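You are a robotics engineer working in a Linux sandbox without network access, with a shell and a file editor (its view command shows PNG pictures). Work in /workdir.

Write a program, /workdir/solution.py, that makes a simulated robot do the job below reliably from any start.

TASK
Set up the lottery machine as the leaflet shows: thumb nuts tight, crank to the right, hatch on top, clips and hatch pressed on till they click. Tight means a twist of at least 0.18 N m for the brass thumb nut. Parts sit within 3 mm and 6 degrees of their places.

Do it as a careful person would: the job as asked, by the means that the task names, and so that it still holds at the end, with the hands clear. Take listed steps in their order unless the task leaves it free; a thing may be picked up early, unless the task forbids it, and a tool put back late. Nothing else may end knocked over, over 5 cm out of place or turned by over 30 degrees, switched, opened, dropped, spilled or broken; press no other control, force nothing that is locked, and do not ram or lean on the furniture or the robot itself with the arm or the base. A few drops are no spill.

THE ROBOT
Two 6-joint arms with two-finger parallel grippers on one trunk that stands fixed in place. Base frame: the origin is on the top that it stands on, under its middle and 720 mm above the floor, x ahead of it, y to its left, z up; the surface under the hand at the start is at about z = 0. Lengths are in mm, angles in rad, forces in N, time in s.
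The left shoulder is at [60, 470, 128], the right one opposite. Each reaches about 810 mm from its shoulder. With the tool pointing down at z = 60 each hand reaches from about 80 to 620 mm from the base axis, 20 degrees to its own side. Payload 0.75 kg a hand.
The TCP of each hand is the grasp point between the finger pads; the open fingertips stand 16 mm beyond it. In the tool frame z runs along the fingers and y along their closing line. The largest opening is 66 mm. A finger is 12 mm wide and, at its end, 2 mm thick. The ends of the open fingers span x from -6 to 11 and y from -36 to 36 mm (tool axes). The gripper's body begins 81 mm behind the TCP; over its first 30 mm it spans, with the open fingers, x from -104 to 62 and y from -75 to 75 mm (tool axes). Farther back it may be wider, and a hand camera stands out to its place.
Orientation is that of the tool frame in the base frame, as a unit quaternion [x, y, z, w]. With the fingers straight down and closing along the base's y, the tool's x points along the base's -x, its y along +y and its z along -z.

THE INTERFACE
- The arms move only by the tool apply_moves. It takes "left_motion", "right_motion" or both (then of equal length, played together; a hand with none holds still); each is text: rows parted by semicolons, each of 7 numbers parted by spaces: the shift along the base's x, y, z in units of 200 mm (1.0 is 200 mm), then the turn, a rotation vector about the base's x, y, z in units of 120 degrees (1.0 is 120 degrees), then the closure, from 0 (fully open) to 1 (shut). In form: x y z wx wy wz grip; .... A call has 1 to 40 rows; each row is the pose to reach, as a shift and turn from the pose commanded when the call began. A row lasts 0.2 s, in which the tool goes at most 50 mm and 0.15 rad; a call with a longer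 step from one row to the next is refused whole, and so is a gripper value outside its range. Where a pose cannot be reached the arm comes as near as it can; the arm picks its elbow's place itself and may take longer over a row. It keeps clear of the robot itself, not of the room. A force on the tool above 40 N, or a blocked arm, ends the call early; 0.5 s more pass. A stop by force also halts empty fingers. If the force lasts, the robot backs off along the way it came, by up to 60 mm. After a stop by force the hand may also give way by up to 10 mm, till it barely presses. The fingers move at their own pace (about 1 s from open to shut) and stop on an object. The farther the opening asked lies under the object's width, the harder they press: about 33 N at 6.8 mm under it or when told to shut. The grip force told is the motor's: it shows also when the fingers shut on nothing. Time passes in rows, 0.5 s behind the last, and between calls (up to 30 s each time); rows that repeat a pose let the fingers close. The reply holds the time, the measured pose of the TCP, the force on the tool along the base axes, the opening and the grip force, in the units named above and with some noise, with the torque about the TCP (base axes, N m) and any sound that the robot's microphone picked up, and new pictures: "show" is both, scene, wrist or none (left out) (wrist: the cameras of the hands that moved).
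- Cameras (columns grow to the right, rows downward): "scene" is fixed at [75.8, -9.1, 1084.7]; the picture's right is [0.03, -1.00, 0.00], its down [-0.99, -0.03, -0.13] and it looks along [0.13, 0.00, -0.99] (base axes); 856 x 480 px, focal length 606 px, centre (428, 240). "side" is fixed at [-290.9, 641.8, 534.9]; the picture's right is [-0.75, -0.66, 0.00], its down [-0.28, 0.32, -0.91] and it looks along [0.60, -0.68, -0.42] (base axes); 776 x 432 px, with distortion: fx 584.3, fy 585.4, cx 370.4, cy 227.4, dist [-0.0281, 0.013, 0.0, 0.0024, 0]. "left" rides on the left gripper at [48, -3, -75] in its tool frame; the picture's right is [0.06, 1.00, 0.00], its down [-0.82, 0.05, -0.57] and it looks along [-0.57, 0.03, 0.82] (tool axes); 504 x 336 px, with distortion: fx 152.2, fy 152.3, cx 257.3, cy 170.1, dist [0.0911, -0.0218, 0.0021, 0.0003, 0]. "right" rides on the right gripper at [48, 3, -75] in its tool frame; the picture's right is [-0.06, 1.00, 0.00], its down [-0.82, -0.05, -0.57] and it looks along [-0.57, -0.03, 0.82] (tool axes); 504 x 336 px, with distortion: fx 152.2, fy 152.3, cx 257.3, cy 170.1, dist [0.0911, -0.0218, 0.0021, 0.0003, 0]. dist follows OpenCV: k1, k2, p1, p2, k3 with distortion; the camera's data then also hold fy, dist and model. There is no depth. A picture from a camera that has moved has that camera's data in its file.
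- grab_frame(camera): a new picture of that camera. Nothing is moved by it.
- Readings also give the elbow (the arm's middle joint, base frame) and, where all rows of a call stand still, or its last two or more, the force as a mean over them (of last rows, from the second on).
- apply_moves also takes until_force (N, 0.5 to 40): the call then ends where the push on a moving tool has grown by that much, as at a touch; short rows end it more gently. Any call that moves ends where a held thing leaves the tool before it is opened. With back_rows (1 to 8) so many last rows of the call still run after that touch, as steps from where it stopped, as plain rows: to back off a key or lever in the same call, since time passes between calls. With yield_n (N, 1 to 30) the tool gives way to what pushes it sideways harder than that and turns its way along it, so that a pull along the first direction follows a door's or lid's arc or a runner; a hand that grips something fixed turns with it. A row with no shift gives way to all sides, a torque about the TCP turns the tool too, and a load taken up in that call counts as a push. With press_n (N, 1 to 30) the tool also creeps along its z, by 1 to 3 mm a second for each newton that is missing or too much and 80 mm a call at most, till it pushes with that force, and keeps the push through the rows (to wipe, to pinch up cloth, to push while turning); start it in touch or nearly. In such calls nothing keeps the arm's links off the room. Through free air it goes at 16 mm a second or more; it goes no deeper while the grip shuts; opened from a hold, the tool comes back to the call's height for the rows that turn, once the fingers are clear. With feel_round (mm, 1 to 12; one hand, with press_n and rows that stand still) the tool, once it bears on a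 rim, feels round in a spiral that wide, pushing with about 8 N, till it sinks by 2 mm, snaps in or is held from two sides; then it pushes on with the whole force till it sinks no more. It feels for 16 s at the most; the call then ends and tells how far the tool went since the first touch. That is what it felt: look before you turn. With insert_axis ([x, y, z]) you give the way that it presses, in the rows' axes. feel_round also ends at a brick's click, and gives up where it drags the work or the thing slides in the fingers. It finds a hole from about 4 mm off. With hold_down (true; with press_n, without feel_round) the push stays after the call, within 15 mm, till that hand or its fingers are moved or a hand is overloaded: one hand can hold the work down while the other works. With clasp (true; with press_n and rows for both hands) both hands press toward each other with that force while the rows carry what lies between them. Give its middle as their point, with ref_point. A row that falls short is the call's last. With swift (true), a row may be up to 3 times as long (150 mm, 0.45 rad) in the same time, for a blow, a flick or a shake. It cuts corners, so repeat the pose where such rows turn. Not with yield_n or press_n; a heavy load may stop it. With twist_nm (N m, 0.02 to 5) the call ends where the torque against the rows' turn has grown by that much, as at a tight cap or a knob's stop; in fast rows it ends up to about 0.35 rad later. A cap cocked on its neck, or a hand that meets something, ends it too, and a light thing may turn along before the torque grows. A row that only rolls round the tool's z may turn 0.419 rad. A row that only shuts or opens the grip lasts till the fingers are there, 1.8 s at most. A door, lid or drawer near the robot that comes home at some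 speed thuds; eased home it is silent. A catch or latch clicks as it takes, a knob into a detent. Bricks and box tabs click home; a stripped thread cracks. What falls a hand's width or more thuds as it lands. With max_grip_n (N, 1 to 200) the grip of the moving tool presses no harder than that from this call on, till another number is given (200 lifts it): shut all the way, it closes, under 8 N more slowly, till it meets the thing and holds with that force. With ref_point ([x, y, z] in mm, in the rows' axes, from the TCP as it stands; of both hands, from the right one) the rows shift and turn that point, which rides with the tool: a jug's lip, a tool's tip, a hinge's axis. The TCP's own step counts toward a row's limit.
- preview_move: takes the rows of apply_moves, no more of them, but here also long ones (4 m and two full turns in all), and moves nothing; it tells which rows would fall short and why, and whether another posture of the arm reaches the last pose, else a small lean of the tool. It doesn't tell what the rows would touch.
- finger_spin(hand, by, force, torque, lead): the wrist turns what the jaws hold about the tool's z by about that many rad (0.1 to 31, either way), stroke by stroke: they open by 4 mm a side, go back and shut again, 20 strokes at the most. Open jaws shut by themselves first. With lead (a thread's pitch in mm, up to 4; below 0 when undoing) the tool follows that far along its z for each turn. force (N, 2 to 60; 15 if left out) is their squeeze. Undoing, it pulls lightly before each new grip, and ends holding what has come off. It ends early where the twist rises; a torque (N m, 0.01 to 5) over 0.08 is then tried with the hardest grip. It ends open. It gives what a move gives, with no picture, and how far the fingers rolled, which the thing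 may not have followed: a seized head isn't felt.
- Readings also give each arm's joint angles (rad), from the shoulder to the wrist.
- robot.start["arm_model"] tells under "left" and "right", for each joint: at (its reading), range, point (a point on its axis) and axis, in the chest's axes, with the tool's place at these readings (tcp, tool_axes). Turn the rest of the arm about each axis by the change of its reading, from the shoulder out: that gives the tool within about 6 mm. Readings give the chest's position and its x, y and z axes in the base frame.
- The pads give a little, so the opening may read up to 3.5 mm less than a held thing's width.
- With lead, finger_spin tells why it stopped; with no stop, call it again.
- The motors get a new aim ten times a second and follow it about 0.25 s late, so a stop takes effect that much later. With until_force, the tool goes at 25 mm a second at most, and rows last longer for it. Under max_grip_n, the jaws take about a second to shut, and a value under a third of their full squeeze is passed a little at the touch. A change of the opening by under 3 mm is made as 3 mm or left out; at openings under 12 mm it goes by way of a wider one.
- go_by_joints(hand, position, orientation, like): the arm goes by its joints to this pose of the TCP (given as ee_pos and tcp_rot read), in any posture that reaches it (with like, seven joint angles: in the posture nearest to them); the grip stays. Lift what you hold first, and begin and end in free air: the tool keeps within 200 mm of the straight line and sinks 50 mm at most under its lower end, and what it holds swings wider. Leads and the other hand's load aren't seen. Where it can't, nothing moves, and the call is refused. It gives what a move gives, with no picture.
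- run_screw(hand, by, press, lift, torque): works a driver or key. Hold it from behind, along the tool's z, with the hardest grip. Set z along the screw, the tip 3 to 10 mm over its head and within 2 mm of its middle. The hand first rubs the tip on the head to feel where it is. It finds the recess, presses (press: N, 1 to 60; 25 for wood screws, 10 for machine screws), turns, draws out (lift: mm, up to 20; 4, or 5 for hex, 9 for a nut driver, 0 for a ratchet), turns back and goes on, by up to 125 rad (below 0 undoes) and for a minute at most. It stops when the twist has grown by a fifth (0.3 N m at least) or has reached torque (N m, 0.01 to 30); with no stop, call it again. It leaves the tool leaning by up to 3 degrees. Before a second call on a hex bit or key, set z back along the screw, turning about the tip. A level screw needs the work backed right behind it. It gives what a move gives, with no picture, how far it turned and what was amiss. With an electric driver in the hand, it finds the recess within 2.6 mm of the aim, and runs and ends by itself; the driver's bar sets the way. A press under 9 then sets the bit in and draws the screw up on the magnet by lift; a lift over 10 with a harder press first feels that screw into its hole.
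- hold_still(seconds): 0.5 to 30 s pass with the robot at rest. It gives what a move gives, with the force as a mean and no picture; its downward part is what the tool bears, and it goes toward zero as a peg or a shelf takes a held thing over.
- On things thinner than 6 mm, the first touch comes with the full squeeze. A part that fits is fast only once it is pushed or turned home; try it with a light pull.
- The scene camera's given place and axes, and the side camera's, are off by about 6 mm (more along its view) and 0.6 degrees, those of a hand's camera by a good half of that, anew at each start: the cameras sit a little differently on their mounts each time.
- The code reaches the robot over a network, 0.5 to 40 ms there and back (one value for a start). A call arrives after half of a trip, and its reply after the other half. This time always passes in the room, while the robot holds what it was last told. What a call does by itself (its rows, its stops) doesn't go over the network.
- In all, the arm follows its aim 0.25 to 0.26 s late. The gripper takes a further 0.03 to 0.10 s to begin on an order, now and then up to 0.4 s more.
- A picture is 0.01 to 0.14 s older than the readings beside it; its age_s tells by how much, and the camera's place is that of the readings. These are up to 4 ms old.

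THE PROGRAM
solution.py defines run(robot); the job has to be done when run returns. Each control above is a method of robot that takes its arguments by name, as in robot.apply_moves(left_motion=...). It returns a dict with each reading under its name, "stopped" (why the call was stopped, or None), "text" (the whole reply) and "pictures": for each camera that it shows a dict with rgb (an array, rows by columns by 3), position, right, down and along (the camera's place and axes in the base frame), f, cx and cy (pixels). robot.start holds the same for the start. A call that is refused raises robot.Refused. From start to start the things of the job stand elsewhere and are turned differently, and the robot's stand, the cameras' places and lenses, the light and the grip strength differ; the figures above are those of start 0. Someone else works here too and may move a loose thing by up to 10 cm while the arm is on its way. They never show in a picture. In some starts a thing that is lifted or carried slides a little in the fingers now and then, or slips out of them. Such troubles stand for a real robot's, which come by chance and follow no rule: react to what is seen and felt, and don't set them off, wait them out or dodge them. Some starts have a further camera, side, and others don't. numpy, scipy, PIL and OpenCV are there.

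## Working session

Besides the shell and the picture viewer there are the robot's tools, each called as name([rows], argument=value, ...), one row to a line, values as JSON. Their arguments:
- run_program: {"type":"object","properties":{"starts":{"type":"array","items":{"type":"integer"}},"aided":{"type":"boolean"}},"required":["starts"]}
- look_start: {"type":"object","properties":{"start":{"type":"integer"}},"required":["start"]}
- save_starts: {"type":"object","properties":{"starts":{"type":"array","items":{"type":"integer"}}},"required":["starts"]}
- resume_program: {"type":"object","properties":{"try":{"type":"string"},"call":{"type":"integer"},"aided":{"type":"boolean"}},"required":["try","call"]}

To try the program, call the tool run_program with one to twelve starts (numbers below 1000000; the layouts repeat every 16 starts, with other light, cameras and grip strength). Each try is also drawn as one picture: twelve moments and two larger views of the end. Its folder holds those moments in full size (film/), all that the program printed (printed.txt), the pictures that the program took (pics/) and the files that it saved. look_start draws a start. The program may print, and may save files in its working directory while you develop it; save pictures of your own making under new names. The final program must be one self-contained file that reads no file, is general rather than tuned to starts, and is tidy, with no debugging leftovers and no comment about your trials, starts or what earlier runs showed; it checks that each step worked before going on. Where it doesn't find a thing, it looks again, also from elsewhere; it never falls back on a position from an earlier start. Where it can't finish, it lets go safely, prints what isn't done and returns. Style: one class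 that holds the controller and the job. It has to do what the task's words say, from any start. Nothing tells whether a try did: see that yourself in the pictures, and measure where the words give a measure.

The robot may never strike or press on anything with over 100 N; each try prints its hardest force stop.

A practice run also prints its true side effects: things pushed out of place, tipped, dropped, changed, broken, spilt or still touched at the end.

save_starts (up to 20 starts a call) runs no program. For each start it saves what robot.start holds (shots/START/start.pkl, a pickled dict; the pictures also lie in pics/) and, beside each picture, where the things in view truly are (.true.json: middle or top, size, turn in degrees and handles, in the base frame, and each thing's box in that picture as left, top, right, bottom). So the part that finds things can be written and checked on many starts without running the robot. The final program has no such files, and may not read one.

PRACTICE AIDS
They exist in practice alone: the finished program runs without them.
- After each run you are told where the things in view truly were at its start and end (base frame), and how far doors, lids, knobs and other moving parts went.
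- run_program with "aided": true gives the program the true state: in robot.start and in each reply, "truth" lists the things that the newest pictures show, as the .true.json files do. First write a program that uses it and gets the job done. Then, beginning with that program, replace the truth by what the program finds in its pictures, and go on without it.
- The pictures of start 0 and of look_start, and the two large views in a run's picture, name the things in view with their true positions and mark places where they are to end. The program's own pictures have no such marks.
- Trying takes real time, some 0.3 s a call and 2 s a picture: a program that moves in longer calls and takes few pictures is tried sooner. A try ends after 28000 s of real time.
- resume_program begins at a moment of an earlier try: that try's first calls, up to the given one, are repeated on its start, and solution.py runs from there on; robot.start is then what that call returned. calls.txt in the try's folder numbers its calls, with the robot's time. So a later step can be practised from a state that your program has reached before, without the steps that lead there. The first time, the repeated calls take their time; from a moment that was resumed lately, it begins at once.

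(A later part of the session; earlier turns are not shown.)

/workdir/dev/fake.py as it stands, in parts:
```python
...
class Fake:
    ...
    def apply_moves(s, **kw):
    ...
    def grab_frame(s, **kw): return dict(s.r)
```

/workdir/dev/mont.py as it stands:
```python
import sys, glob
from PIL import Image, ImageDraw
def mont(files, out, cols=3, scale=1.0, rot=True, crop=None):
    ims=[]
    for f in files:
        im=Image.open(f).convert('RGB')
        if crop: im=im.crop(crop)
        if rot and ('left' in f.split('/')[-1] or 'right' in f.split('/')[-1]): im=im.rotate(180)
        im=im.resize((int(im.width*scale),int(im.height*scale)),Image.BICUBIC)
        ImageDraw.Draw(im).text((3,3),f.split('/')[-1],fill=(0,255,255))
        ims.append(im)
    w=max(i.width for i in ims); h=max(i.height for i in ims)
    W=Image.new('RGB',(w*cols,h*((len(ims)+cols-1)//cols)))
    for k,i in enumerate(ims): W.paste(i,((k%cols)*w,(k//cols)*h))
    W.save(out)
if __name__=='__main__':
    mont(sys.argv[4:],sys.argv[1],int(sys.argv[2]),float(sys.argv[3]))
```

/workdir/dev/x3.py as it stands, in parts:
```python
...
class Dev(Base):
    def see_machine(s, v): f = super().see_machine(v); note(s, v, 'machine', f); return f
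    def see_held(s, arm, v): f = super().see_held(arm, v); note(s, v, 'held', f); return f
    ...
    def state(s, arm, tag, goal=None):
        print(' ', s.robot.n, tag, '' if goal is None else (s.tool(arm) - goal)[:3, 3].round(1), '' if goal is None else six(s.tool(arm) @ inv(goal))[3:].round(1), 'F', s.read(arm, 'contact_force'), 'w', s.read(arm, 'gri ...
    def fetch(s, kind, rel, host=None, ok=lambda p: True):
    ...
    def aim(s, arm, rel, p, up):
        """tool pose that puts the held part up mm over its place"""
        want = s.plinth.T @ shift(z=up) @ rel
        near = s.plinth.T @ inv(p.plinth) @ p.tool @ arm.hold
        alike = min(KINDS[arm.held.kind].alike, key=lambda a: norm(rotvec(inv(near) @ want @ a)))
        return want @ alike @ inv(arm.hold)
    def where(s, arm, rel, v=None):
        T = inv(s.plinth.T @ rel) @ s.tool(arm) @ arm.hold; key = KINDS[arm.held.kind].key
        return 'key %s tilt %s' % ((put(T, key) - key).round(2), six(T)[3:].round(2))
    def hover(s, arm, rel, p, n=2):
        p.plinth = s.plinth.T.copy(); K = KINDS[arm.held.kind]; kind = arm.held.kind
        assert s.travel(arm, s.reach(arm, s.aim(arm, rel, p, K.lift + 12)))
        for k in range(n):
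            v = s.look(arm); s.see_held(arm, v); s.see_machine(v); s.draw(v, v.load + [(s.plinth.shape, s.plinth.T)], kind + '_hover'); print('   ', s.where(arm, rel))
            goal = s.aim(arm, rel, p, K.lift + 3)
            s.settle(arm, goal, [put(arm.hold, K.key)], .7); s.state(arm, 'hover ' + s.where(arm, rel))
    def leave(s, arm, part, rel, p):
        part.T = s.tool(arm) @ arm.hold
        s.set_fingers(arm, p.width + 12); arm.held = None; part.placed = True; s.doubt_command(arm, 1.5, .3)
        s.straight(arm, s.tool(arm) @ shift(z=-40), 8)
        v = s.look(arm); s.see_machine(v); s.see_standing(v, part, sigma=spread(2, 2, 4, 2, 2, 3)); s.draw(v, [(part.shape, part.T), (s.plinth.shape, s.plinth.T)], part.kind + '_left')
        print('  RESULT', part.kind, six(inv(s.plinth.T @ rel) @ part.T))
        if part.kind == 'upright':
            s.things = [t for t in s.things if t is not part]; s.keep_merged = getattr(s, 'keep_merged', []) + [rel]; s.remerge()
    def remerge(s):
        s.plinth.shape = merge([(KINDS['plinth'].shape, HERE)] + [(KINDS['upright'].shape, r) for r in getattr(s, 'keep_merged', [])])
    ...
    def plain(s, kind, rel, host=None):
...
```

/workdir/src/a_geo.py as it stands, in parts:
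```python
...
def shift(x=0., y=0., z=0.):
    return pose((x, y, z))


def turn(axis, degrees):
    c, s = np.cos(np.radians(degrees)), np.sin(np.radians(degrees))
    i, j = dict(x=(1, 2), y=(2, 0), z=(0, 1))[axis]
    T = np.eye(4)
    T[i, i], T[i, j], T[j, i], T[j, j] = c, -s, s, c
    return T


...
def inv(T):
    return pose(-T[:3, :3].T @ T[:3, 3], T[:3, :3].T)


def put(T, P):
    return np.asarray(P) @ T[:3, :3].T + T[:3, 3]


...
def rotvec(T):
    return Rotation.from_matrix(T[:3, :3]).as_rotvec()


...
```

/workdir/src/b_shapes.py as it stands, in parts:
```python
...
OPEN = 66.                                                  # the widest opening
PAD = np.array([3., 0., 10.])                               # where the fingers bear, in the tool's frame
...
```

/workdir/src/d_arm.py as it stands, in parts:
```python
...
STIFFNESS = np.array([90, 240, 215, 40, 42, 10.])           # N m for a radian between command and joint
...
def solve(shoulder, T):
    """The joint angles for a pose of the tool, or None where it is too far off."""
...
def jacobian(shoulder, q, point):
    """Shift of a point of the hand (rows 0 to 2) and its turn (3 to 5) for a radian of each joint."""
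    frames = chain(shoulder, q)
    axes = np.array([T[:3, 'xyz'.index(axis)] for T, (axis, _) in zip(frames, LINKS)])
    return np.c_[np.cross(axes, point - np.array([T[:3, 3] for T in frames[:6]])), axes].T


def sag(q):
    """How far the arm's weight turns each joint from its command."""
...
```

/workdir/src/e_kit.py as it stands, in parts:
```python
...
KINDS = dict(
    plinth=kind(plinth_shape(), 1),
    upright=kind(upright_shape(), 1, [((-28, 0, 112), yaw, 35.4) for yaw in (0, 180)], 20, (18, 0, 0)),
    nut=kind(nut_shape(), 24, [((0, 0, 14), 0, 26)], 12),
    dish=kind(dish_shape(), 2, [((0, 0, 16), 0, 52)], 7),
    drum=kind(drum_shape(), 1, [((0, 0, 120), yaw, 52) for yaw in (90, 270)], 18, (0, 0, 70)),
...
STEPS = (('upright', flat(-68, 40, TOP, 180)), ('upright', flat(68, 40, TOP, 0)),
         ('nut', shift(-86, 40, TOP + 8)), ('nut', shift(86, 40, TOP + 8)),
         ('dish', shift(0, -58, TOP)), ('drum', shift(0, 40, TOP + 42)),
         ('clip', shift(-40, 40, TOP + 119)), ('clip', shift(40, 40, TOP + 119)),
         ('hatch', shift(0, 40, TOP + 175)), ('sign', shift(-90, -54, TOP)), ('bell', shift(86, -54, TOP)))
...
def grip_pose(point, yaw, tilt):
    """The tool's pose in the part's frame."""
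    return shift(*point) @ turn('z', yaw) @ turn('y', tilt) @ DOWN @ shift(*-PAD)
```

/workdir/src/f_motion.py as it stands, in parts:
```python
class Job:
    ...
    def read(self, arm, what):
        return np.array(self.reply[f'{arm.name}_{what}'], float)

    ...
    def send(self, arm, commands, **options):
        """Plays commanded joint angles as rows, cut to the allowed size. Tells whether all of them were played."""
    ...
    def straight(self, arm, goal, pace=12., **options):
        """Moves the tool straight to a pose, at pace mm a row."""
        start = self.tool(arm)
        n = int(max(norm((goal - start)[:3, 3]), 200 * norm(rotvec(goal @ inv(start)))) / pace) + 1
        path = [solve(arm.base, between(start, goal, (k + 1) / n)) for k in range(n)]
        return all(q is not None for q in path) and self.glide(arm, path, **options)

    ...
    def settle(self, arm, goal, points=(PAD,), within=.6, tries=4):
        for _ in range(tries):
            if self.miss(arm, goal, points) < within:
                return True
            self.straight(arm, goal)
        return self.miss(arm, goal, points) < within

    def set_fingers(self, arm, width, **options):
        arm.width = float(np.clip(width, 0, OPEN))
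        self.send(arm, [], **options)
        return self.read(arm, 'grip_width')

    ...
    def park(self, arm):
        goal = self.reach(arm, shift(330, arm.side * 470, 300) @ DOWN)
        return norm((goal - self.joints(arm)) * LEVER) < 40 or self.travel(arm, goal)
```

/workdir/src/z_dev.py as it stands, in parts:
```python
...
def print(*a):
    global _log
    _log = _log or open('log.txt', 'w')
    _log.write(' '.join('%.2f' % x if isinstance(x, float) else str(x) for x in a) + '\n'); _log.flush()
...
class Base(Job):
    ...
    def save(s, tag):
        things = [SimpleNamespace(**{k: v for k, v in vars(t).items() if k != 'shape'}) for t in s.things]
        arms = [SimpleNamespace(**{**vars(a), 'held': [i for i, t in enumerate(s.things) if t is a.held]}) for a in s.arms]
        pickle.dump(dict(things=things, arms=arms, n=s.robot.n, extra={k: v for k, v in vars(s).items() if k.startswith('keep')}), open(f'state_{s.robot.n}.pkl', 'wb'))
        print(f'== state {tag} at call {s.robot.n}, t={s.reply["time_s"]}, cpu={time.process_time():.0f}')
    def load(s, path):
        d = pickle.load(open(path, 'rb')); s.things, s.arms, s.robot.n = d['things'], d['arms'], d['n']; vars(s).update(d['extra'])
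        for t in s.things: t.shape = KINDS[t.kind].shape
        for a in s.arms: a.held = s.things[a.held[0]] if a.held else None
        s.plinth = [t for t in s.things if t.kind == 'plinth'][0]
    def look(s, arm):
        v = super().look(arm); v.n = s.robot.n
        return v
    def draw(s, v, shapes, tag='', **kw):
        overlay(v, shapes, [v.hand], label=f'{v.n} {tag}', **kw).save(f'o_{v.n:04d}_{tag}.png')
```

```bash
cd /workdir/runs/016_start0; cut -c1-150 log.txt
```

```text
164 turned pad [0.04 0.33 6.43] lag [-0.32 -0.17 -0.11] F [ 3.1 -4.2  3.5] M [0.16 0.18 0.1 ] w 24.2 32.6 t 317.10
   truth [([336.0, 23.0, 43.0], -46.0, 0, [34.0, 51.0])]
169 turned pad [0.16 0.26 3.54] lag [ 0.03 -0.08 -0.36] F [-2.8  2.2  0.4] M [-0.23  0.07  0.15] w 24.2 33.4 t 324.80
173 turned pad [0.41 0.24 4.04] lag [-0.21 -0.11  0.21] F [ 1.9 -3.1 -0.4] M [-0.01  0.21  0.01] w 24.2 33.4 t 332.10
177 turned pad [ 0.49 -0.59  3.3 ] lag [-0.24 -0.27  0.07] F [ 1.3 -3.5  0.6] M [ 0.12  0.28 -0.04] w 24.2 33.0 t 340.30
181 turned pad [-0.64 -0.26  3.09] lag [ 0.07  0.08 -0.11] F [ 4.8 -9.1  4.1] M [0.23 0.05 0.08] w 24.1 32.9 t 347.80
185 turned pad [ 1.19 -0.95  2.91] lag [-0.16 -0.21 -0.03] F [ 2.4 -5.2 -0.4] M [0.01 0.1  0.15] w 24.1 32.9 t 355.30
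189 turned pad [ 1.26 -0.94  2.22] lag [-0.05 -0.14  0.22] F [ 3.7 -6.8 -0.4] M [0.16 0.14 0.09] w 24.0 33.4 t 361.60
   truth [([336.0, 23.0, 42.0], 43.0, 0, [33.0, 50.0])]
194 turned pad [ 0.22 -0.32  2.83] lag [-0.06 -0.14 -0.03] F [-0.5  0.5 -1. ] M [-0.22 -0.03  0.05] w 24.2 32.6 t 369.40
198 turned pad [-0.55 -0.07  2.49] lag [ 0.07  0.08 -0.2 ] F [-1.5  3.1 -0.2] M [-0.15 -0.07  0.  ] w 24.1 32.7 t 376.90
202 turned pad [ 0.13 -0.6   2.06] lag [-0.12 -0.05 -0.02] F [-1.8  1.3  0.4] M [-0.09  0.04  0.02] w 24.2 32.8 t 384.70
   call 206 stopped: stopped in row 5 (left hand): the torque grew by the amount asked; the commanded pose is now the measured one
   call 206 ['stopped in row 5 (left hand): the torque grew by the amount asked; the commanded pose is now the measured one']
206 turned pad [ 1.77 -0.42  2.44] lag [ -0.23  -0.51 -19.11] F [ 3.6 -3.8  1.3] M [ 0.08  0.36 -0.12] w 24.0 32.8 t 390.30
real 160.16
time_s: 390.3
left_ee_pos: [330.1, 15.6, 60.4]
left_tcp_rot: [0.722, 0.691, -0.034, 0.015]
left_contact_force: [3.6, -3.8, 1.3]
left_moment: [0.08, 0.36, -0.12]
left_grip_width: 24.0
left_finger_force: 32.8
left_joint angles: [1.011, 0.648, 0.0, 1.164, 0.065, 1.288, -0.62]
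left_elbow: [180.8, 275.9, 331.0]
right_ee_pos: [330.0, -465.5, 302.8]
right_tcp_rot: [-0.014, 0.999, 0.031, -0.004]
right_contact_force: [-0.3, -0.1, -0.5]
right_moment: [0.05, -0.02, 0.0]
right_grip_width: 47.4
right_finger_force: 0.0
right_joint angles: [-0.028, -0.262, 0.0, 1.599, 0.063, 1.815, -0.042]
right_elbow: [40.0, -468.9, 432.9]
left joints allow a turn about the tool's z of: [2.443, -3.665]
chest position: [-0.1, -0.2, 128.0]
chest axes: [[1.0, 0.0, 0.0], [0.0, 1.0, 0.0], [0.0, 0.0, 1.0]]
stopped in row 5 (left hand): the torque grew by the amount asked; the commanded pose is now the measured one
   truth [([336.0, 24.0, 42.0], -116.0, 0, [33.0, 50.0])]
== state seated at call 207, t=390.3, cpu=1
214 shut pad [-0.16 -0.41 -0.42] lag [-0.08  0.06  0.05] F [ 0.  -0.5  0.5] M [-0.1   0.07  0.  ] w 25.9 32.8 t 398.20
   truth [([336.0, 24.0, 42.0], -116.0, 0, [33.0, 50.0])]
== state regrip at call 215, t=398.2, cpu=1
216 a 19 pad [-0.15 -0.51 -0.44] lag [ 0.03  0.01 -0.44] F [-0.1  1.7  0. ] M [-0.16 -0.03  0.09] w 25.9 33.1 t 399.40
217 a 18 pad [-0.19 -0.43 -0.42] lag [-0.03  0.11 -0.14] F [-1.5  1.5  0.3] M [-0.18 -0.06  0.1 ] w 25.9 33.6 t 400.50
218 a 17 pad [-0.18 -0.49 -0.45] lag [ 0.02 -0.03 -0.15] F [-0.1 -1.2 -0.8] M [-0.07  0.03 -0.04] w 25.9 32.8 t 401.60
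219 a 16 pad [-0.19 -0.46 -0.45] lag [ 0.04 -0.01 -0.25] F [-0.5  2.   0.4] M [-0.17 -0.02  0.12] w 25.9 32.8 t 402.80
   truth [([336.0, 24.0, 42.0], -120.0, 0, [33.0, 50.0])]
221 a 15 pad [-0.12 -0.47 -0.42] lag [-0.03  0.08 -0.2 ] F [ 0.  -0.2  0.1] M [-0.11  0.02 -0.02] w 25.9 32.9 t 403.90
222 a 14 pad [-0.12 -0.41 -0.43] lag [-0.07  0.01 -0.21] F [-0.7 -0.2 -0.2] M [-0.12 -0.05  0.13] w 25.9 33.0 t 405.10
223 a 13 pad [-0.15 -0.48 -0.42] lag [ 0.02  0.12 -0.32] F [-0.7  1.3  0.3] M [-0.17 -0.04  0.07] w 25.9 33.3 t 406.20
224 a 12 pad [-0.13 -0.45 -0.45] lag [ 0.07 -0.02 -0.26] F [-1.9  1.1  0.1] M [-0.16 -0.02  0.13] w 25.9 33.2 t 407.30
   truth [([336.0, 24.0, 42.0], -124.0, 0, [33.0, 50.0])]
226 a 11 pad [-0.16 -0.47 -0.43] lag [ 0.01  0.08 -0.12] F [-0.5  1.9  0.5] M [-0.23 -0.03  0.01] w 25.9 33.4 t 408.50
227 a 10 pad [-0.17 -0.43 -0.42] lag [ 0.03  0.09 -0.39] F [-2.1  1.9  0.6] M [-0.22 -0.05  0.16] w 25.9 33.1 t 409.60
228 a 9 pad [-0.16 -0.46 -0.43] lag [-0.01  0.03 -0.16] F [ 3.  -3.5  0.7] M [ 0.16 -0.02  0.11] w 25.9 33.2 t 410.80
229 a 8 pad [-0.18 -0.53 -0.42] lag [ 0.09  0.13 -0.2 ] F [-6.2  9.4  0. ] M [-0.26 -0.15  0.02] w 25.9 33.5 t 411.90
   truth [([336.0, 24.0, 42.0], -128.0, 0, [33.0, 50.0])]
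231 a 7 pad [-0.17 -0.48 -0.43] lag [ 0.04  0.06 -0.3 ] F [ 2.9 -5.6  1.4] M [0.19 0.04 0.1 ] w 25.9 33.1 t 413.10
232 a 6 pad [-0.07 -0.41 -0.54] lag [-0.01 -0.   -0.24] F [  6.8 -10.7   3.6] M [0.29 0.05 0.09] w 25.9 32.8 t 414.20
233 a 5 pad [-0.31 -0.19 -0.23] lag [ 0.1   0.09 -0.36] F [ 2.4 -3.2 -0.5] M [-0.06 -0.01  0.15] w 25.9 32.8 t 415.30
234 a 4 pad [-0.25 -0.22 -0.26] lag [-0.12 -0.14 -0.53] F [ 0.1  0.2 -0.4] M [-0.07  0.18  0.08] w 25.9 33.3 t 416.50
   truth [([336.0, 24.0, 41.0], -132.0, 0, [33.0, 50.0])]
236 a 3 pad [-0.29 -0.15 -0.22] lag [-0.09  0.04 -0.49] F [ 0.6  0.4 -0.6] M [-0.11  0.02  0.12] w 25.9 32.7 t 417.60
237 a 2 pad [-0.28 -0.24 -0.25] lag [ 0.02 -0.03 -0.51] F [ 2.8 -3.   0.5] M [-0.11 -0.01  0.13] w 25.9 33.1 t 418.80
238 a 1 pad [-0.27 -0.13 -0.23] lag [-0.11 -0.01 -0.21] F [ 1.1 -3.7  0.4] M [-0.07  0.04  0.14] w 25.9 33.1 t 419.90
239 a 0 pad [-0.27 -0.2  -0.33] lag [-0.08  0.01 -0.4 ] F [ 1.6 -2.9  0.2] M [-0.11  0.05 -0.01] w 25.9 33.4 t 421.00
   truth [([336.0, 24.0, 41.0], -136.0, 0, [33.0, 50.0])]
241 a -1 pad [-0.28 -0.15 -0.23] lag [-0.05  0.02 -0.43] F [ 1.4 -1.7 -0.4] M [-0.22 -0.06  0.15] w 25.9 33.6 t 422.20
242 a -2 pad [-0.28 -0.19 -0.23] lag [-0.02  0.04 -0.3 ] F [ 1.3 -0.4 -0.5] M [-0.22 -0.02  0.11] w 25.9 32.8 t 423.30
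243 a -3 pad [-0.25 -0.23 -0.34] lag [-0.07 -0.03 -0.16] F [ 0.8 -2.9  0.6] M [-0.06 -0.02  0.12] w 25.9 33.0 t 424.40
244 a -4 pad [-0.27 -0.21 -0.33] lag [ 0.04  0.06 -0.43] F [ 1.1 -1.4 -0.1] M [-0.23 -0.07  0.09] w 25.9 32.8 t 425.60
   truth [([336.0, 24.0, 41.0], -140.0, 0, [33.0, 50.0])]
246 a -5 pad [-0.01 -0.42 -0.45] lag [-0.09 -0.08 -0.2 ] F [ 5.1 -9.3 -0.2] M [-0.04  0.01  0.06] w 25.9 33.5 t 426.80
247 a -6 pad [-0.02 -0.34 -0.42] lag [-0.14  0.02 -0.23] F [ 1.6 -3.2  0.4] M [-0.12  0.06  0.05] w 25.9 33.2 t 427.90
248 a -7 pad [-0.01 -0.43 -0.45] lag [-0.04 -0.06 -0.5 ] F [ 2.  -3.4  0.3] M [-0.03  0.11  0.15] w 25.9 32.7 t 429.10
249 a -8 pad [-0.01 -0.34 -0.42] lag [-0.08  0.04 -0.2 ] F [ 0.1 -0.2 -0.4] M [-0.2  -0.02  0.02] w 25.9 33.7 t 430.20
   truth [([336.0, 24.0, 41.0], -144.0, 0, [33.0, 50.0])]
251 a -9 pad [-0.   -0.4  -0.42] lag [-0.05  0.05 -0.3 ] F [ 1.1 -1.8 -0.3] M [-0.08  0.05  0.01] w 25.9 32.9 t 431.40
252 a -10 pad [-0.   -0.36 -0.42] lag [-0.02  0.06 -0.5 ] F [ 2.  -3.5  0.5] M [-0.02  0.15  0.14] w 25.9 33.2 t 432.50
253 a -11 pad [ 0.03 -0.36 -0.41] lag [-0.14  0.09 -0.19] F [ 1.8 -3.3  0.2] M [-0.05  0.11  0.13] w 25.9 33.4 t 433.60
254 a -12 pad [-0.09 -0.34 -0.39] lag [-0.03  0.17 -0.46] F [ 2.  -1.2  0.1] M [-0.18  0.02  0.13] w 25.9 32.6 t 434.80
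   truth [([336.0, 24.0, 41.0], -147.0, 0, [33.0, 50.0])]
256 a -13 pad [-0.05 -0.42 -0.43] lag [-0.01  0.01 -0.39] F [-2.4  4.2  0.2] M [-0.23 -0.01  0.14] w 25.9 33.3 t 435.90
257 a -14 pad [-0.04 -0.37 -0.43] lag [ 0.02  0.02 -0.41] F [ 1.5 -3.6 -0.4] M [0.   0.08 0.11] w 25.9 33.3 t 437.10
258 a -15 pad [-0.01 -0.38 -0.42] lag [-0.1   0.05 -0.26] F [0.9 0.7 0.1] M [-0.16  0.03  0.15] w 25.9 32.5 t 438.20
259 a -16 pad [-0.1  -0.45 -0.32] lag [-0.08  0.06 -0.53] F [ 3.1 -4.2  0.6] M [-0.13  0.08  0.06] w 25.9 32.9 t 439.30
   truth [([336.0, 24.0, 41.0], -151.0, 0, [33.0, 50.0])]
261 a -17 pad [-0.09 -0.4  -0.32] lag [-0.04  0.06 -0.29] F [ 1.4 -1.5 -0.2] M [-0.07  0.08  0.05] w 25.9 33.3 t 440.50
262 a -18 pad [-0.17 -0.47 -0.32] lag [-0.01  0.07 -0.56] F [-1.7  3.3 -0.5] M [-0.18  0.05  0.11] w 25.9 32.5 t 441.60
263 a -19 pad [-0.14 -0.38 -0.3 ] lag [-0.13  0.1  -0.31] F [ 0.5 -2.9 -0.3] M [-0.12  0.04  0.08] w 25.9 32.9 t 442.80
264 a -20 pad [-0.13 -0.34 -0.3 ] lag [-0.1   0.1  -0.49] F [ 1.8 -3.3  0.2] M [-0.07  0.09  0.09] w 25.9 33.4 t 443.90
   truth [([336.0, 24.0, 41.0], -155.0, 0, [33.0, 50.0])]
```

```bash
cd /workdir; cat > dev/r.py <<'EOF'
def run(robot):
    s = Dev(robot); s.load('/workdir/runs/016_start0/state_215.pkl'); s.remerge()
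    arm = s.arms[0]; kind, rel = STEPS[2]
    seat = s.plinth.T @ rel
    def tool(up, a): return seat @ shift(z=up) @ turn('z', a) @ shift(1.5) @ grip_pose((0, 0, 14), 0, 0)
    def rep(tag, goal):
        T = inv(seat) @ s.tool(arm); lag = np.degrees(rotvec(inv(goal) @ s.tool(arm)))
        print(s.robot.n, tag, 'pad', (put(T, PAD) - (0, 0, 14)).round(2), 'lag', lag.round(2), 'F', s.read(arm, 'contact_force'), 'M', s.read(arm, 'moment'), 'w', s.read(arm, 'grip_width'), s.read(arm, 'finger_force'), 't', s.reply['time_s'], 'real', time.time() - t0)
        return lag[2]
    def truth():
        r = s.robot.grab_frame(camera='left')
        print('   truth', [(t['centre'], t['yaw'], t['tilt'], t['foot_top_z']) for t in r['truth'] if 'nut' in t['name'] and t['centre'][0] > 300])
    def roll(steps, **kw):
        z = arm.command[:3, 2]
        text = ';'.join(' '.join('%.6f' % x for x in [0, 0, 0, *(z * a / 120), 1 - w / OPEN]) for a, w in steps)
        s.reply = s.robot.apply_moves(**{arm.name + '_motion': text}, **kw)
        arm.command = arm.command @ turn('z', steps[-1][0]); arm.width = steps[-1][1]
    t0 = time.time()
    s.set_fingers(arm, 33); s.straight(arm, tool(0, -22), 28); s.settle(arm, tool(0, -22)); rep('ready', tool(0, -22)); truth()
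    O, S = 33, 23
    for k in range(9):
        hold = k % 2
        one = [(0, O), (-22, O), (-44, O)] + [(-44, O)] * hold + [(-44, S), (-22, S), (0, S)] + [(0, S)] * hold
        roll(one * 4); lag = rep('4 strokes hold %d' % hold, tool(0, -22)); truth()
        if lag < -1.2: break
    s.save('seated')
EOF
./mk dev/x3.py dev/r.py
```

```text
(no output)
```

resume_program(try="016_start0", call=215, aided=true)

```text
start 0: the program ran to its end; ended at 427 s after 9 calls; force stops 0; side effects: drum post0 is still touched; drum nut0 is still touched; picture: runs/017_start0/film.png
truly, at the start (base frame, mm): lottery plinth middle [291.0, -60.0, 23.0], turned -93.0 degrees; drum upright middle [380.0, 138.0, 71.0], turned 90.0 degrees; drum upright middle [380.0, -278.0, 71.0], turned -90.0 degrees; red lottery drum middle [362.0, 299.0, 78.0], turned -90.0 degrees; green ball dish middle [253.0, -286.0, 19.0], turned -85.0 degrees; prize sign middle [385.0, -400.0, 78.0], turned -90.0 degrees; brass hand bell middle [186.0, 322.0, 51.0], turned 81.0 degrees; brass thumb nut middle [245.0, 120.0, 17.0], turned -90.0 degrees; black axle clip middle [245.0, 180.0, 18.0], turned -90.0 degrees; brass thumb nut middle [185.0, -253.0, 17.0], turned -35.0 degrees; black axle clip middle [200.0, -385.0, 18.0], turned -90.0 degrees; gold drum hatch middle [240.0, 250.0, 22.0], turned -90.0 degrees; large lottery parts board middle [320.0, 255.0, 4.0], turned -90.0 degrees; lottery machine leaflet middle [571.0, -92.0, 133.0], turned -94.0 degrees; small lottery parts board middle [295.0, -325.0, 15.0], turned -90.0 degrees
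truly, at the end (base frame, mm): lottery plinth middle [292.0, -60.0, 23.0], turned -93.0 degrees; drum upright middle [335.0, 4.0, 85.0], turned 87.0 degrees; drum upright middle [328.0, -130.0, 85.0], turned -93.0 degrees; red lottery drum middle [362.0, 299.0, 78.0], turned -90.0 degrees; green ball dish middle [253.0, -286.0, 19.0], turned -85.0 degrees; prize sign middle [385.0, -400.0, 78.0], turned -90.0 degrees; brass hand bell middle [186.0, 322.0, 51.0], turned 81.0 degrees; brass thumb nut middle [337.0, 23.0, 40.0], turned -148.0 degrees; black axle clip middle [245.0, 180.0, 18.0], turned -90.0 degrees; brass thumb nut middle [185.0, -253.0, 17.0], turned -35.0 degrees; black axle clip middle [200.0, -385.0, 18.0], turned -90.0 degrees; gold drum hatch middle [240.0, 250.0, 22.0], turned -90.0 degrees; large lottery parts board middle [320.0, 255.0, 4.0], turned -90.0 degrees; lottery machine leaflet middle [571.0, -92.0, 133.0], turned -94.0 degrees; small lottery parts board middle [295.0, -325.0, 15.0], turned -90.0 degrees
```

```bash
cd /workdir/runs/017_start0; cut -c1-190 log.txt
```

```text
217 ready pad [ 1.21 -0.28 -0.14] lag [ 0.04  0.02 -0.12] F [-0.3  1.1 -1.5] M [-0.16 -0.01  0.  ] w 32.9 0.0 t 401.40 real 6.42
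   truth [([336.0, 24.0, 42.0], -116.0, 0, [33.0, 50.0])]
219 4 strokes hold 0 pad [-0.49 -0.14 -0.09] lag [ 0.3   0.2  -0.95] F [ 4.5 -6.5  4.1] M [-0.01 -0.05  0.14] w 26.2 15.8 t 409.70 real 24.58
   truth [([336.0, 23.0, 41.0], 109.0, 0, [33.0, 50.0])]
221 4 strokes hold 1 pad [-1.09  0.73  0.09] lag [ 0.13  0.08 -0.69] F [0.4 1.4 0.1] M [-0.15  0.02  0.17] w 24.7 6.9 t 419.50 real 42.02
   truth [([336.0, 23.0, 41.0], -45.0, 0, [32.0, 49.0])]
223 4 strokes hold 0 pad [-0.2   1.13  0.64] lag [ 0.07 -0.08 -1.36] F [ 1.6 -3.5  1.3] M [-0.01  0.08  0.11] w 26.0 12.2 t 427.10 real 58.81
   truth [([337.0, 23.0, 40.0], -148.0, 0, [32.0, 49.0])]
== state seated at call 224, t=427.1, cpu=1
```

```bash
cd /workdir; python3 - <<'EOF'
p='dev/r.py'; t=open(p).read()
t=t.replace("016_start0/state_215","017_start0/state_224")
t=t.replace("""and t['centre'][0] > 300])
""","""and t['centre'][0] > 300])
        return [t['yaw'] for t in r['truth'] if 'nut' in t['name'] and t['centre'][0] > 300][0]
""")
i=t.index("    s.set_fingers(arm, 33); s.straight")
t=t[:i]+'''    O, S = 33, 22; last = truth()
    for k in range(9):
        hold = 1
        one = [(0, O), (-22, O), (-44, O)] + [(-44, O)] * hold + [(-44, S), (-22, S), (0, S)] + [(0, S)] * hold
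        roll(one * 4); lag = rep('4 strokes hold %d' % hold, tool(0, -22)); yaw = truth(); went = (last - yaw) % 360; last = yaw; print('went', went)
        if went < 90 or went > 300: break
    s.set_fingers(arm, 33); s.straight(arm, tool(-3, 20), 28); s.settle(arm, tool(-3, 20)); s.set_fingers(arm, 0); rep('shut', tool(-3, 20)); truth()
    s.save('seated')
    for a in list(range(1, 11)) + list(range(12, 41, 4)):
        roll([(1 if a < 11 else 2 if a == 12 else 4, 0)] * 2); rep('a %d' % a, tool(-3, 20 - a))
        if a in (3, 6, 10, 20, 40): truth()
'''
open(p,'w').write(t)
EOF
./mk dev/x3.py dev/r.py
```

```text
(no output)
```

resume_program(try="017_start0", call=224, aided=true)

```text
start 0: the program ran to its end; ended at 503 s after 42 calls; force stops 0; side effects: drum nut0 is still touched; picture: runs/018_start0/film.png
truly, at the start (base frame, mm): lottery plinth middle [291.0, -60.0, 23.0], turned -93.0 degrees; drum upright middle [380.0, 138.0, 71.0], turned 90.0 degrees; drum upright middle [380.0, -278.0, 71.0], turned -90.0 degrees; red lottery drum middle [362.0, 299.0, 78.0], turned -90.0 degrees; green ball dish middle [253.0, -286.0, 19.0], turned -85.0 degrees; prize sign middle [385.0, -400.0, 78.0], turned -90.0 degrees; brass hand bell middle [186.0, 322.0, 51.0], turned 81.0 degrees; brass thumb nut middle [245.0, 120.0, 17.0], turned -90.0 degrees; black axle clip middle [245.0, 180.0, 18.0], turned -90.0 degrees; brass thumb nut middle [185.0, -253.0, 17.0], turned -35.0 degrees; black axle clip middle [200.0, -385.0, 18.0], turned -90.0 degrees; gold drum hatch middle [240.0, 250.0, 22.0], turned -90.0 degrees; large lottery parts board middle [320.0, 255.0, 4.0], turned -90.0 degrees; lottery machine leaflet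 middle [571.0, -92.0, 133.0], turned -94.0 degrees; small lottery parts board middle [295.0, -325.0, 15.0], turned -90.0 degrees
truly, at the end (base frame, mm): lottery plinth middle [294.0, -62.0, 23.0], turned -94.0 degrees; drum upright middle [339.0, 2.0, 85.0], turned 86.0 degrees; drum upright middle [328.0, -133.0, 85.0], turned -94.0 degrees; red lottery drum middle [362.0, 299.0, 78.0], turned -90.0 degrees; green ball dish middle [253.0, -286.0, 19.0], turned -85.0 degrees; prize sign middle [385.0, -400.0, 78.0], turned -90.0 degrees; brass hand bell middle [186.0, 322.0, 51.0], turned 81.0 degrees; brass thumb nut middle [341.0, 20.0, 39.0], turned -136.0 degrees; black axle clip middle [245.0, 180.0, 18.0], turned -90.0 degrees; brass thumb nut middle [185.0, -253.0, 17.0], turned -35.0 degrees; black axle clip middle [200.0, -385.0, 18.0], turned -90.0 degrees; gold drum hatch middle [240.0, 250.0, 22.0], turned -90.0 degrees; large lottery parts board middle [320.0, 255.0, 4.0], turned -90.0 degrees; lottery machine leaflet middle [571.0, -92.0, 133.0], turned -94.0 degrees; small lottery parts board middle [295.0, -325.0, 15.0], turned -90.0 degrees
```

```bash
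cd /workdir/runs/018_start0; cut -c1-190 log.txt
```

```text
   truth [([337.0, 23.0, 40.0], -148.0, 0, [32.0, 49.0])]
226 4 strokes hold 1 pad [-1.56  1.72  1.01] lag [ 0.06  0.18 -0.95] F [-2.3  6.3  0.3] M [-0.23 -0.02  0.15] w 24.5 13.5 t 437.10 real 23.10
   truth [([337.0, 23.0, 40.0], 45.0, 0, [31.0, 48.0])]
went 167.00
228 4 strokes hold 1 pad [-1.21  3.59  1.22] lag [-0.35  0.18 -0.85] F [ 1.2 -0.5 -0.9] M [ 0.   -0.14  0.06] w 25.9 19.2 t 447.30 real 40.97
   truth [([339.0, 22.0, 40.0], -123.0, 0, [31.0, 48.0])]
went 168.00
230 4 strokes hold 1 pad [-1.43  3.73  0.7 ] lag [-0.28  0.09 -1.03] F [1.3 0.9 0.2] M [-0.18  0.    0.17] w 26.0 18.9 t 457.10 real 62.46
   truth [([339.0, 22.0, 39.0], 72.0, 0, [31.0, 48.0])]
went 165.00
232 4 strokes hold 1 pad [-0.91  3.97  0.68] lag [-0.38  0.03 -0.94] F [2.2 0.2 0.1] M [-0.1   0.02  0.14] w 25.9 19.4 t 467.40 real 79.11
   truth [([339.0, 22.0, 39.0], -76.0, 0, [30.0, 47.0])]
went 148.00
234 4 strokes hold 1 pad [-8.52  8.05  1.53] lag [ 0.33  0.88 -1.55] F [2.3 2.8 1.3] M [0.   0.05 0.08] w 23.4 7.9 t 477.10 real 95.46
   truth [([340.0, 21.0, 39.0], -135.0, 0, [30.0, 47.0])]
went 59.00
242 shut pad [ 0.91  3.78 -0.87] lag [-0.48 -0.49 -0.26] F [  7.5 -10.9   3.9] M [0.18 0.12 0.08] w 24.5 33.3 t 485.80 real 111.98
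   truth [([340.0, 21.0, 39.0], -135.0, 0, [30.0, 47.0])]
== state seated at call 243, t=485.8, cpu=1
244 a 1 pad [ 0.81  3.77 -0.87] lag [-0.49 -0.48 -1.26] F [-1.6  2.   1. ] M [-0.16 -0.02  0.33] w 24.5 32.3 t 486.80 real 114.14
245 a 2 pad [ 0.71  3.66 -0.9 ] lag [-0.38 -0.53 -1.68] F [-2.7  4.3 -0.5] M [-0.19 -0.17  0.53] w 24.6 33.0 t 487.70 real 115.74
246 a 3 pad [ 0.36  3.62 -0.86] lag [-0.38 -0.34 -1.29] F [-2.8  3.8 -1.1] M [-0.19 -0.18  0.52] w 24.7 33.3 t 488.60 real 117.37
   truth [([340.0, 21.0, 39.0], -136.0, 0, [30.0, 47.0])]
248 a 4 pad [ 0.46  3.53 -0.89] lag [-0.27 -0.39 -1.65] F [ 1.5 -1.1  1.6] M [ 0.06 -0.13  0.54] w 24.8 33.1 t 489.60 real 119.52
249 a 5 pad [ 0.25  3.45 -0.89] lag [-0.25 -0.37 -1.82] F [-2.5  3.8  0.4] M [-0.21  0.02  0.54] w 24.9 32.8 t 490.50 real 121.32
250 a 6 pad [ 0.12  3.52 -0.86] lag [-0.32 -0.27 -1.68] F [ 5.2 -8.6  3.2] M [0.08 0.02 0.59] w 25.0 32.7 t 491.40 real 123.12
   truth [([340.0, 21.0, 39.0], -136.0, 0, [30.0, 47.0])]
252 a 7 pad [-0.52  3.83 -0.86] lag [-0.29 -0.24 -1.53] F [ 5.3 -8.5  3.2] M [0.22 0.15 0.55] w 25.1 33.2 t 492.40 real 125.42
253 a 8 pad [-0.74  3.86 -0.86] lag [-0.26 -0.22 -1.56] F [ 5.8 -8.8  4. ] M [0.16 0.11 0.51] w 25.2 33.5 t 493.30 real 127.29
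254 a 9 pad [-0.95  3.8  -0.85] lag [-0.23 -0.19 -1.42] F [ 5.9 -8.   3.9] M [0.18 0.12 0.53] w 25.3 33.2 t 494.30 real 129.11
255 a 10 pad [-1.27  3.65 -1.02] lag [-0.29 -0.1  -1.36] F [ 1.9 -1.8  2.6] M [-0.01  0.03  0.51] w 25.4 33.1 t 495.20 real 131.04
   truth [([340.0, 20.0, 39.0], -136.0, 0, [30.0, 47.0])]
257 a 12 pad [-1.73  3.73 -0.98] lag [-0.25  0.11 -1.42] F [ 0.9 -0.8  3.2] M [-0.07  0.03  0.47] w 25.5 32.5 t 496.20 real 133.58
258 a 16 pad [-2.57  3.77 -0.98] lag [-0.12  0.19 -1.28] F [-2.9  5.  -0.3] M [-0.08 -0.02  0.4 ] w 25.7 32.8 t 497.10 real 135.61
259 a 20 pad [-3.85  4.45 -1.11] lag [-0.14  0.42 -0.82] F [0.5 0.6 3.6] M [-0.01 -0.08  0.24] w 25.2 33.1 t 498.00 real 137.46
   truth [([340.0, 20.0, 39.0], -136.0, 0, [30.0, 47.0])]
261 a 24 pad [-4.72  5.25 -0.95] lag [-0.15  0.65 -0.69] F [-2.8  7.2  1.9] M [-0.1  -0.1   0.14] w 24.5 32.7 t 499.00 real 139.76
262 a 28 pad [-5.57  6.1  -1.01] lag [-0.07  0.79 -0.8 ] F [ 2.5 -1.2  6.3] M [0.39 0.03 0.18] w 24.0 33.1 t 499.90 real 141.92
263 a 32 pad [-6.25  6.59 -0.95] lag [ 0.06  0.66 -1.21] F [ 2.6 -0.6  6.1] M [0.4  0.08 0.21] w 23.7 32.9 t 500.80 real 144.05
264 a 36 pad [-6.86  7.21 -1.04] lag [ 0.21  0.68 -1.54] F [-2.4  6.7  3.7] M [ 0.16 -0.13  0.35] w 23.5 33.2 t 501.80 real 146.11
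265 a 40 pad [-7.33  7.71 -1.1 ] lag [ 0.13  0.81 -1.85] F [1.7 1.6 6.9] M [0.27 0.22 0.37] w 23.6 33.6 t 502.70 real 148.30
   truth [([341.0, 20.0, 39.0], -136.0, 0, [30.0, 47.0])]
```

```bash
cd /workdir; cp dev/r.py dev/old/r_nut.py; cat > dev/r.py <<'EOF'
def press(s, arm, goal, point, force):
    q = solve(arm.base, goal)
    lead = jacobian(arm.base, q, put(goal, point))[2] * -force / 1000 / STIFFNESS
    return s.send(arm, [q - sag(q) + lead] * 3)
def snap(s, kind, rel, host=None):
    arm, part, p = s.fetch(kind, rel, host); K = KINDS[kind]
    s.hover(arm, rel, p); s.save('hover ' + kind)
    for up in [K.lift - 2, 0]:
        s.straight(arm, s.aim(arm, rel, p, up), 3, free=False); s.state(arm, 'down %d ' % up + s.where(arm, rel))
    for force in (4, 8, 12, 16, 20, 24, 28):
        press(s, arm, s.aim(arm, rel, p, 0), put(arm.hold, (0, 0, 5)), force); s.state(arm, 'press %d ' % force + s.where(arm, rel))
        if 'click' in s.reply['text']: print(s.reply['text'][-300:]); break
    press(s, arm, s.aim(arm, rel, p, 0), put(arm.hold, (0, 0, 5)), 2)
    v = s.look(arm); s.see_held(arm, v); s.see_machine(v); s.draw(v, v.load + [(s.plinth.shape, s.plinth.T)], kind + '_down'); print('   ', s.where(arm, rel))
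    s.leave(arm, part, rel, p); s.save('left ' + kind)
def run(robot):
    st = 0 if robot.start['left_ee_pos'][1] > 0 and abs(robot.start['time_s'] - 184.4) < 1 else 7
    s = Dev(robot); s.load('/workdir/runs/012_start%d/state_%d.pkl' % (st, 79 if st == 0 else 86)); s.remerge()
    s.plain(*STEPS[4]); drum = s.plain(*STEPS[5])
    snap(s, *STEPS[6]); snap(s, *STEPS[7]); snap(s, *STEPS[8], drum)
    s.plain(*STEPS[9])
    for arm in s.arms: s.park(arm)
EOF
./mk dev/x3.py dev/r.py
```

```text
(no output)
```

resume_program(try="012_start0", call=79, aided=true)

```text
start 0: the program crashed; ended at 254 s after 36 calls; force stops 0; side effects: drum is still touched; picture: runs/019_start0/film.png
truly, at the start (base frame, mm): lottery plinth middle [291.0, -60.0, 23.0], turned -93.0 degrees; drum upright middle [380.0, 138.0, 71.0], turned 90.0 degrees; drum upright middle [380.0, -278.0, 71.0], turned -90.0 degrees; red lottery drum middle [362.0, 299.0, 78.0], turned -90.0 degrees; green ball dish middle [253.0, -286.0, 19.0], turned -85.0 degrees; prize sign middle [385.0, -400.0, 78.0], turned -90.0 degrees; brass hand bell middle [186.0, 322.0, 51.0], turned 81.0 degrees; brass thumb nut middle [245.0, 120.0, 17.0], turned -90.0 degrees; black axle clip middle [245.0, 180.0, 18.0], turned -90.0 degrees; brass thumb nut middle [185.0, -253.0, 17.0], turned -35.0 degrees; black axle clip middle [200.0, -385.0, 18.0], turned -90.0 degrees; gold drum hatch middle [240.0, 250.0, 22.0], turned -90.0 degrees; large lottery parts board middle [320.0, 255.0, 4.0], turned -90.0 degrees; lottery machine leaflet middle [571.0, -92.0, 133.0], turned -94.0 degrees; small lottery parts board middle [295.0, -325.0, 15.0], turned -90.0 degrees
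truly, at the end (base frame, mm): lottery plinth middle [291.0, -60.0, 23.0], turned -93.0 degrees; drum upright middle [336.0, 5.0, 85.0], turned 86.0 degrees; drum upright middle [328.0, -130.0, 85.0], turned -93.0 degrees; red lottery drum middle [360.0, 301.0, 103.0], turned -90.0 degrees; green ball dish middle [233.0, -57.0, 33.0], turned -94.0 degrees; prize sign middle [385.0, -400.0, 78.0], turned -90.0 degrees; brass hand bell middle [186.0, 322.0, 51.0], turned 81.0 degrees; brass thumb nut middle [245.0, 120.0, 17.0], turned -90.0 degrees; black axle clip middle [245.0, 180.0, 18.0], turned -90.0 degrees; brass thumb nut middle [185.0, -253.0, 17.0], turned -35.0 degrees; black axle clip middle [200.0, -385.0, 18.0], turned -90.0 degrees; gold drum hatch middle [240.0, 250.0, 22.0], turned -90.0 degrees; large lottery parts board middle [320.0, 255.0, 4.0], turned -90.0 degrees; small lottery parts board middle [295.0, -325.0, 15.0], turned -90.0 degrees
Traceback (most recent call last):
  File "solution.py", line 1184, in run
    s.plain(*STEPS[4]); drum = s.plain(*STEPS[5])
                               ~~~~~~~^^^^^^^^^^^
  File "solution.py", line 1160, in plain
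    s.hover(arm, rel, p); s.save('hover ' + kind)
    ~~~~~~~^^^^^^^^^^^^^
  File "solution.py", line 1138, in hover
    assert s.travel(arm, s.reach(arm, s.aim(arm, rel, p, K.lift + 12)))
           ~~~~~~~~^^^^^^^^^^^^^^^^^^^^^^^^^^^^^^^^^^^^^^^^^^^^^^^^^^^^
AssertionError
```

```bash
cd /workdir/runs/019_start0; cut -c1-170 log.txt
```

```text
dish right lean 9.81 cam 0.17
   see dish score 0.49 n 267 change [-0.34 -0.88 -0.09 -0.04 -0.04  0.52]
  84 at grip [-0.5  0.3 -0.3] [-0.3 -0.1  0.1] F [-2.2 -2.1  0.2] w 66.0 0.1
  85 shut [-0.8  0.8 -0.5] [-0.1 -0.   0.1] F [-0.6  0.9 -0.2] w 50.8 32.7
  86 lifted [ 0.1 -0.2 -0.4] [ 0.1 -0.  -0.3] F [ 0.9  0.1 -1.9] w 50.8 32.9
   see held score 0.40 n 262 change [-0.34  0.84  0.25 -0.79  0.11 -0.16]
   see held score 0.40 n 270 change [-0.14 -0.11 -0.32 -4.75 -0.7  -0.73]
   see machine score 0.64 n 274 change [-1.18 -0.26  0.32 -0.6   0.16  0.23]
    key [ 0.95 -1.85 19.62] tilt [-4.46  0.75 -0.35]
  92 hover key [ 0.48  0.15 10.25] tilt [-0.15 -0.1   0.09]   F [-1.5 -4.  -1.6] w 50.8 32.9
   see held score 0.37 n 270 change [ 0.01 -0.06  0.06 -0.51 -0.14 -0.14]
   see machine score 0.65 n 334 change [ 0.12 -0.18  0.21 -0.63  0.19  0.05]
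    key [ 0.21  0.8  10.43] tilt [-0.5   0.02  0.11]
  95 hover key [-0.07 -0.61  9.91] tilt [ 0.01 -0.08  0.01]   F [-2.5 -5.6 -1.7] w 50.8 33.3
== state hover dish at call 95, t=215.5, cpu=3
  96 down 3 key [-0.81 -0.42  3.8 ] tilt [0.06 0.01 0.08]   F [ 0.5 -0.2 -1.1] w 50.8 33.0
  97 down -3 key [-0.87 -0.84  2.97] tilt [ 0.08  0.2  -0.22]   F [0.  1.1 8.7] w 50.8 32.6
   see held score 0.38 n 270 change [ 0.12 -0.03  0.04 -0.27 -0.09 -0.  ]
   see machine score 0.68 n 349 change [-0.32 -0.    0.09 -0.61  0.23 -0.04]
    key [-0.42 -0.87  3.08] tilt [-0.21  0.25 -0.22]
   see machine score 0.68 n 462 change [ 0.06  0.27  0.43 -0.47  0.09 -0.04]
   see dish score 0.53 n 243 change [-0.36 -0.75 -2.15 -3.38  0.4  -0.43]
  RESULT dish [-0.8  -1.64  0.94 -3.6   0.66 -0.64]
== state left dish at call 101, t=223.7, cpu=5
drum left lean 49.52 cam 0.76
   see drum score 0.73 n 187 change [-0.75 -4.24 -0.69  0.17 -0.15  0.17]
  112 at grip [-0.  -0.1 -0.4] [ 0.3  0.1 -0.3] F [ 0.7 -3.  -1.2] w 66.0 0.1
  113 shut [ 0.4 -0.1  0.3] [-0.2 -0.2  0.1] F [-1.1  1.7  1. ] w 51.6 33.0
  114 lifted [-1.6  2.7 -4.4] [0.3 0.6 0.3] F [-0.6  0.8 -5.5] w 51.6 33.0
   see held score 0.80 n 139 change [ 0.19 -0.21 -0.06  0.26  0.23 -0.35]
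```

```bash
cd /workdir/runs/019_start0; python3 ../../dev/mont.py ../../tmp/m.png 2 0.8 o_*dish_pre.png $(ls o_*dish_hover.png | head -1) o_*dish_left.png o_*drum_held.png
```

```text
(no output)
```

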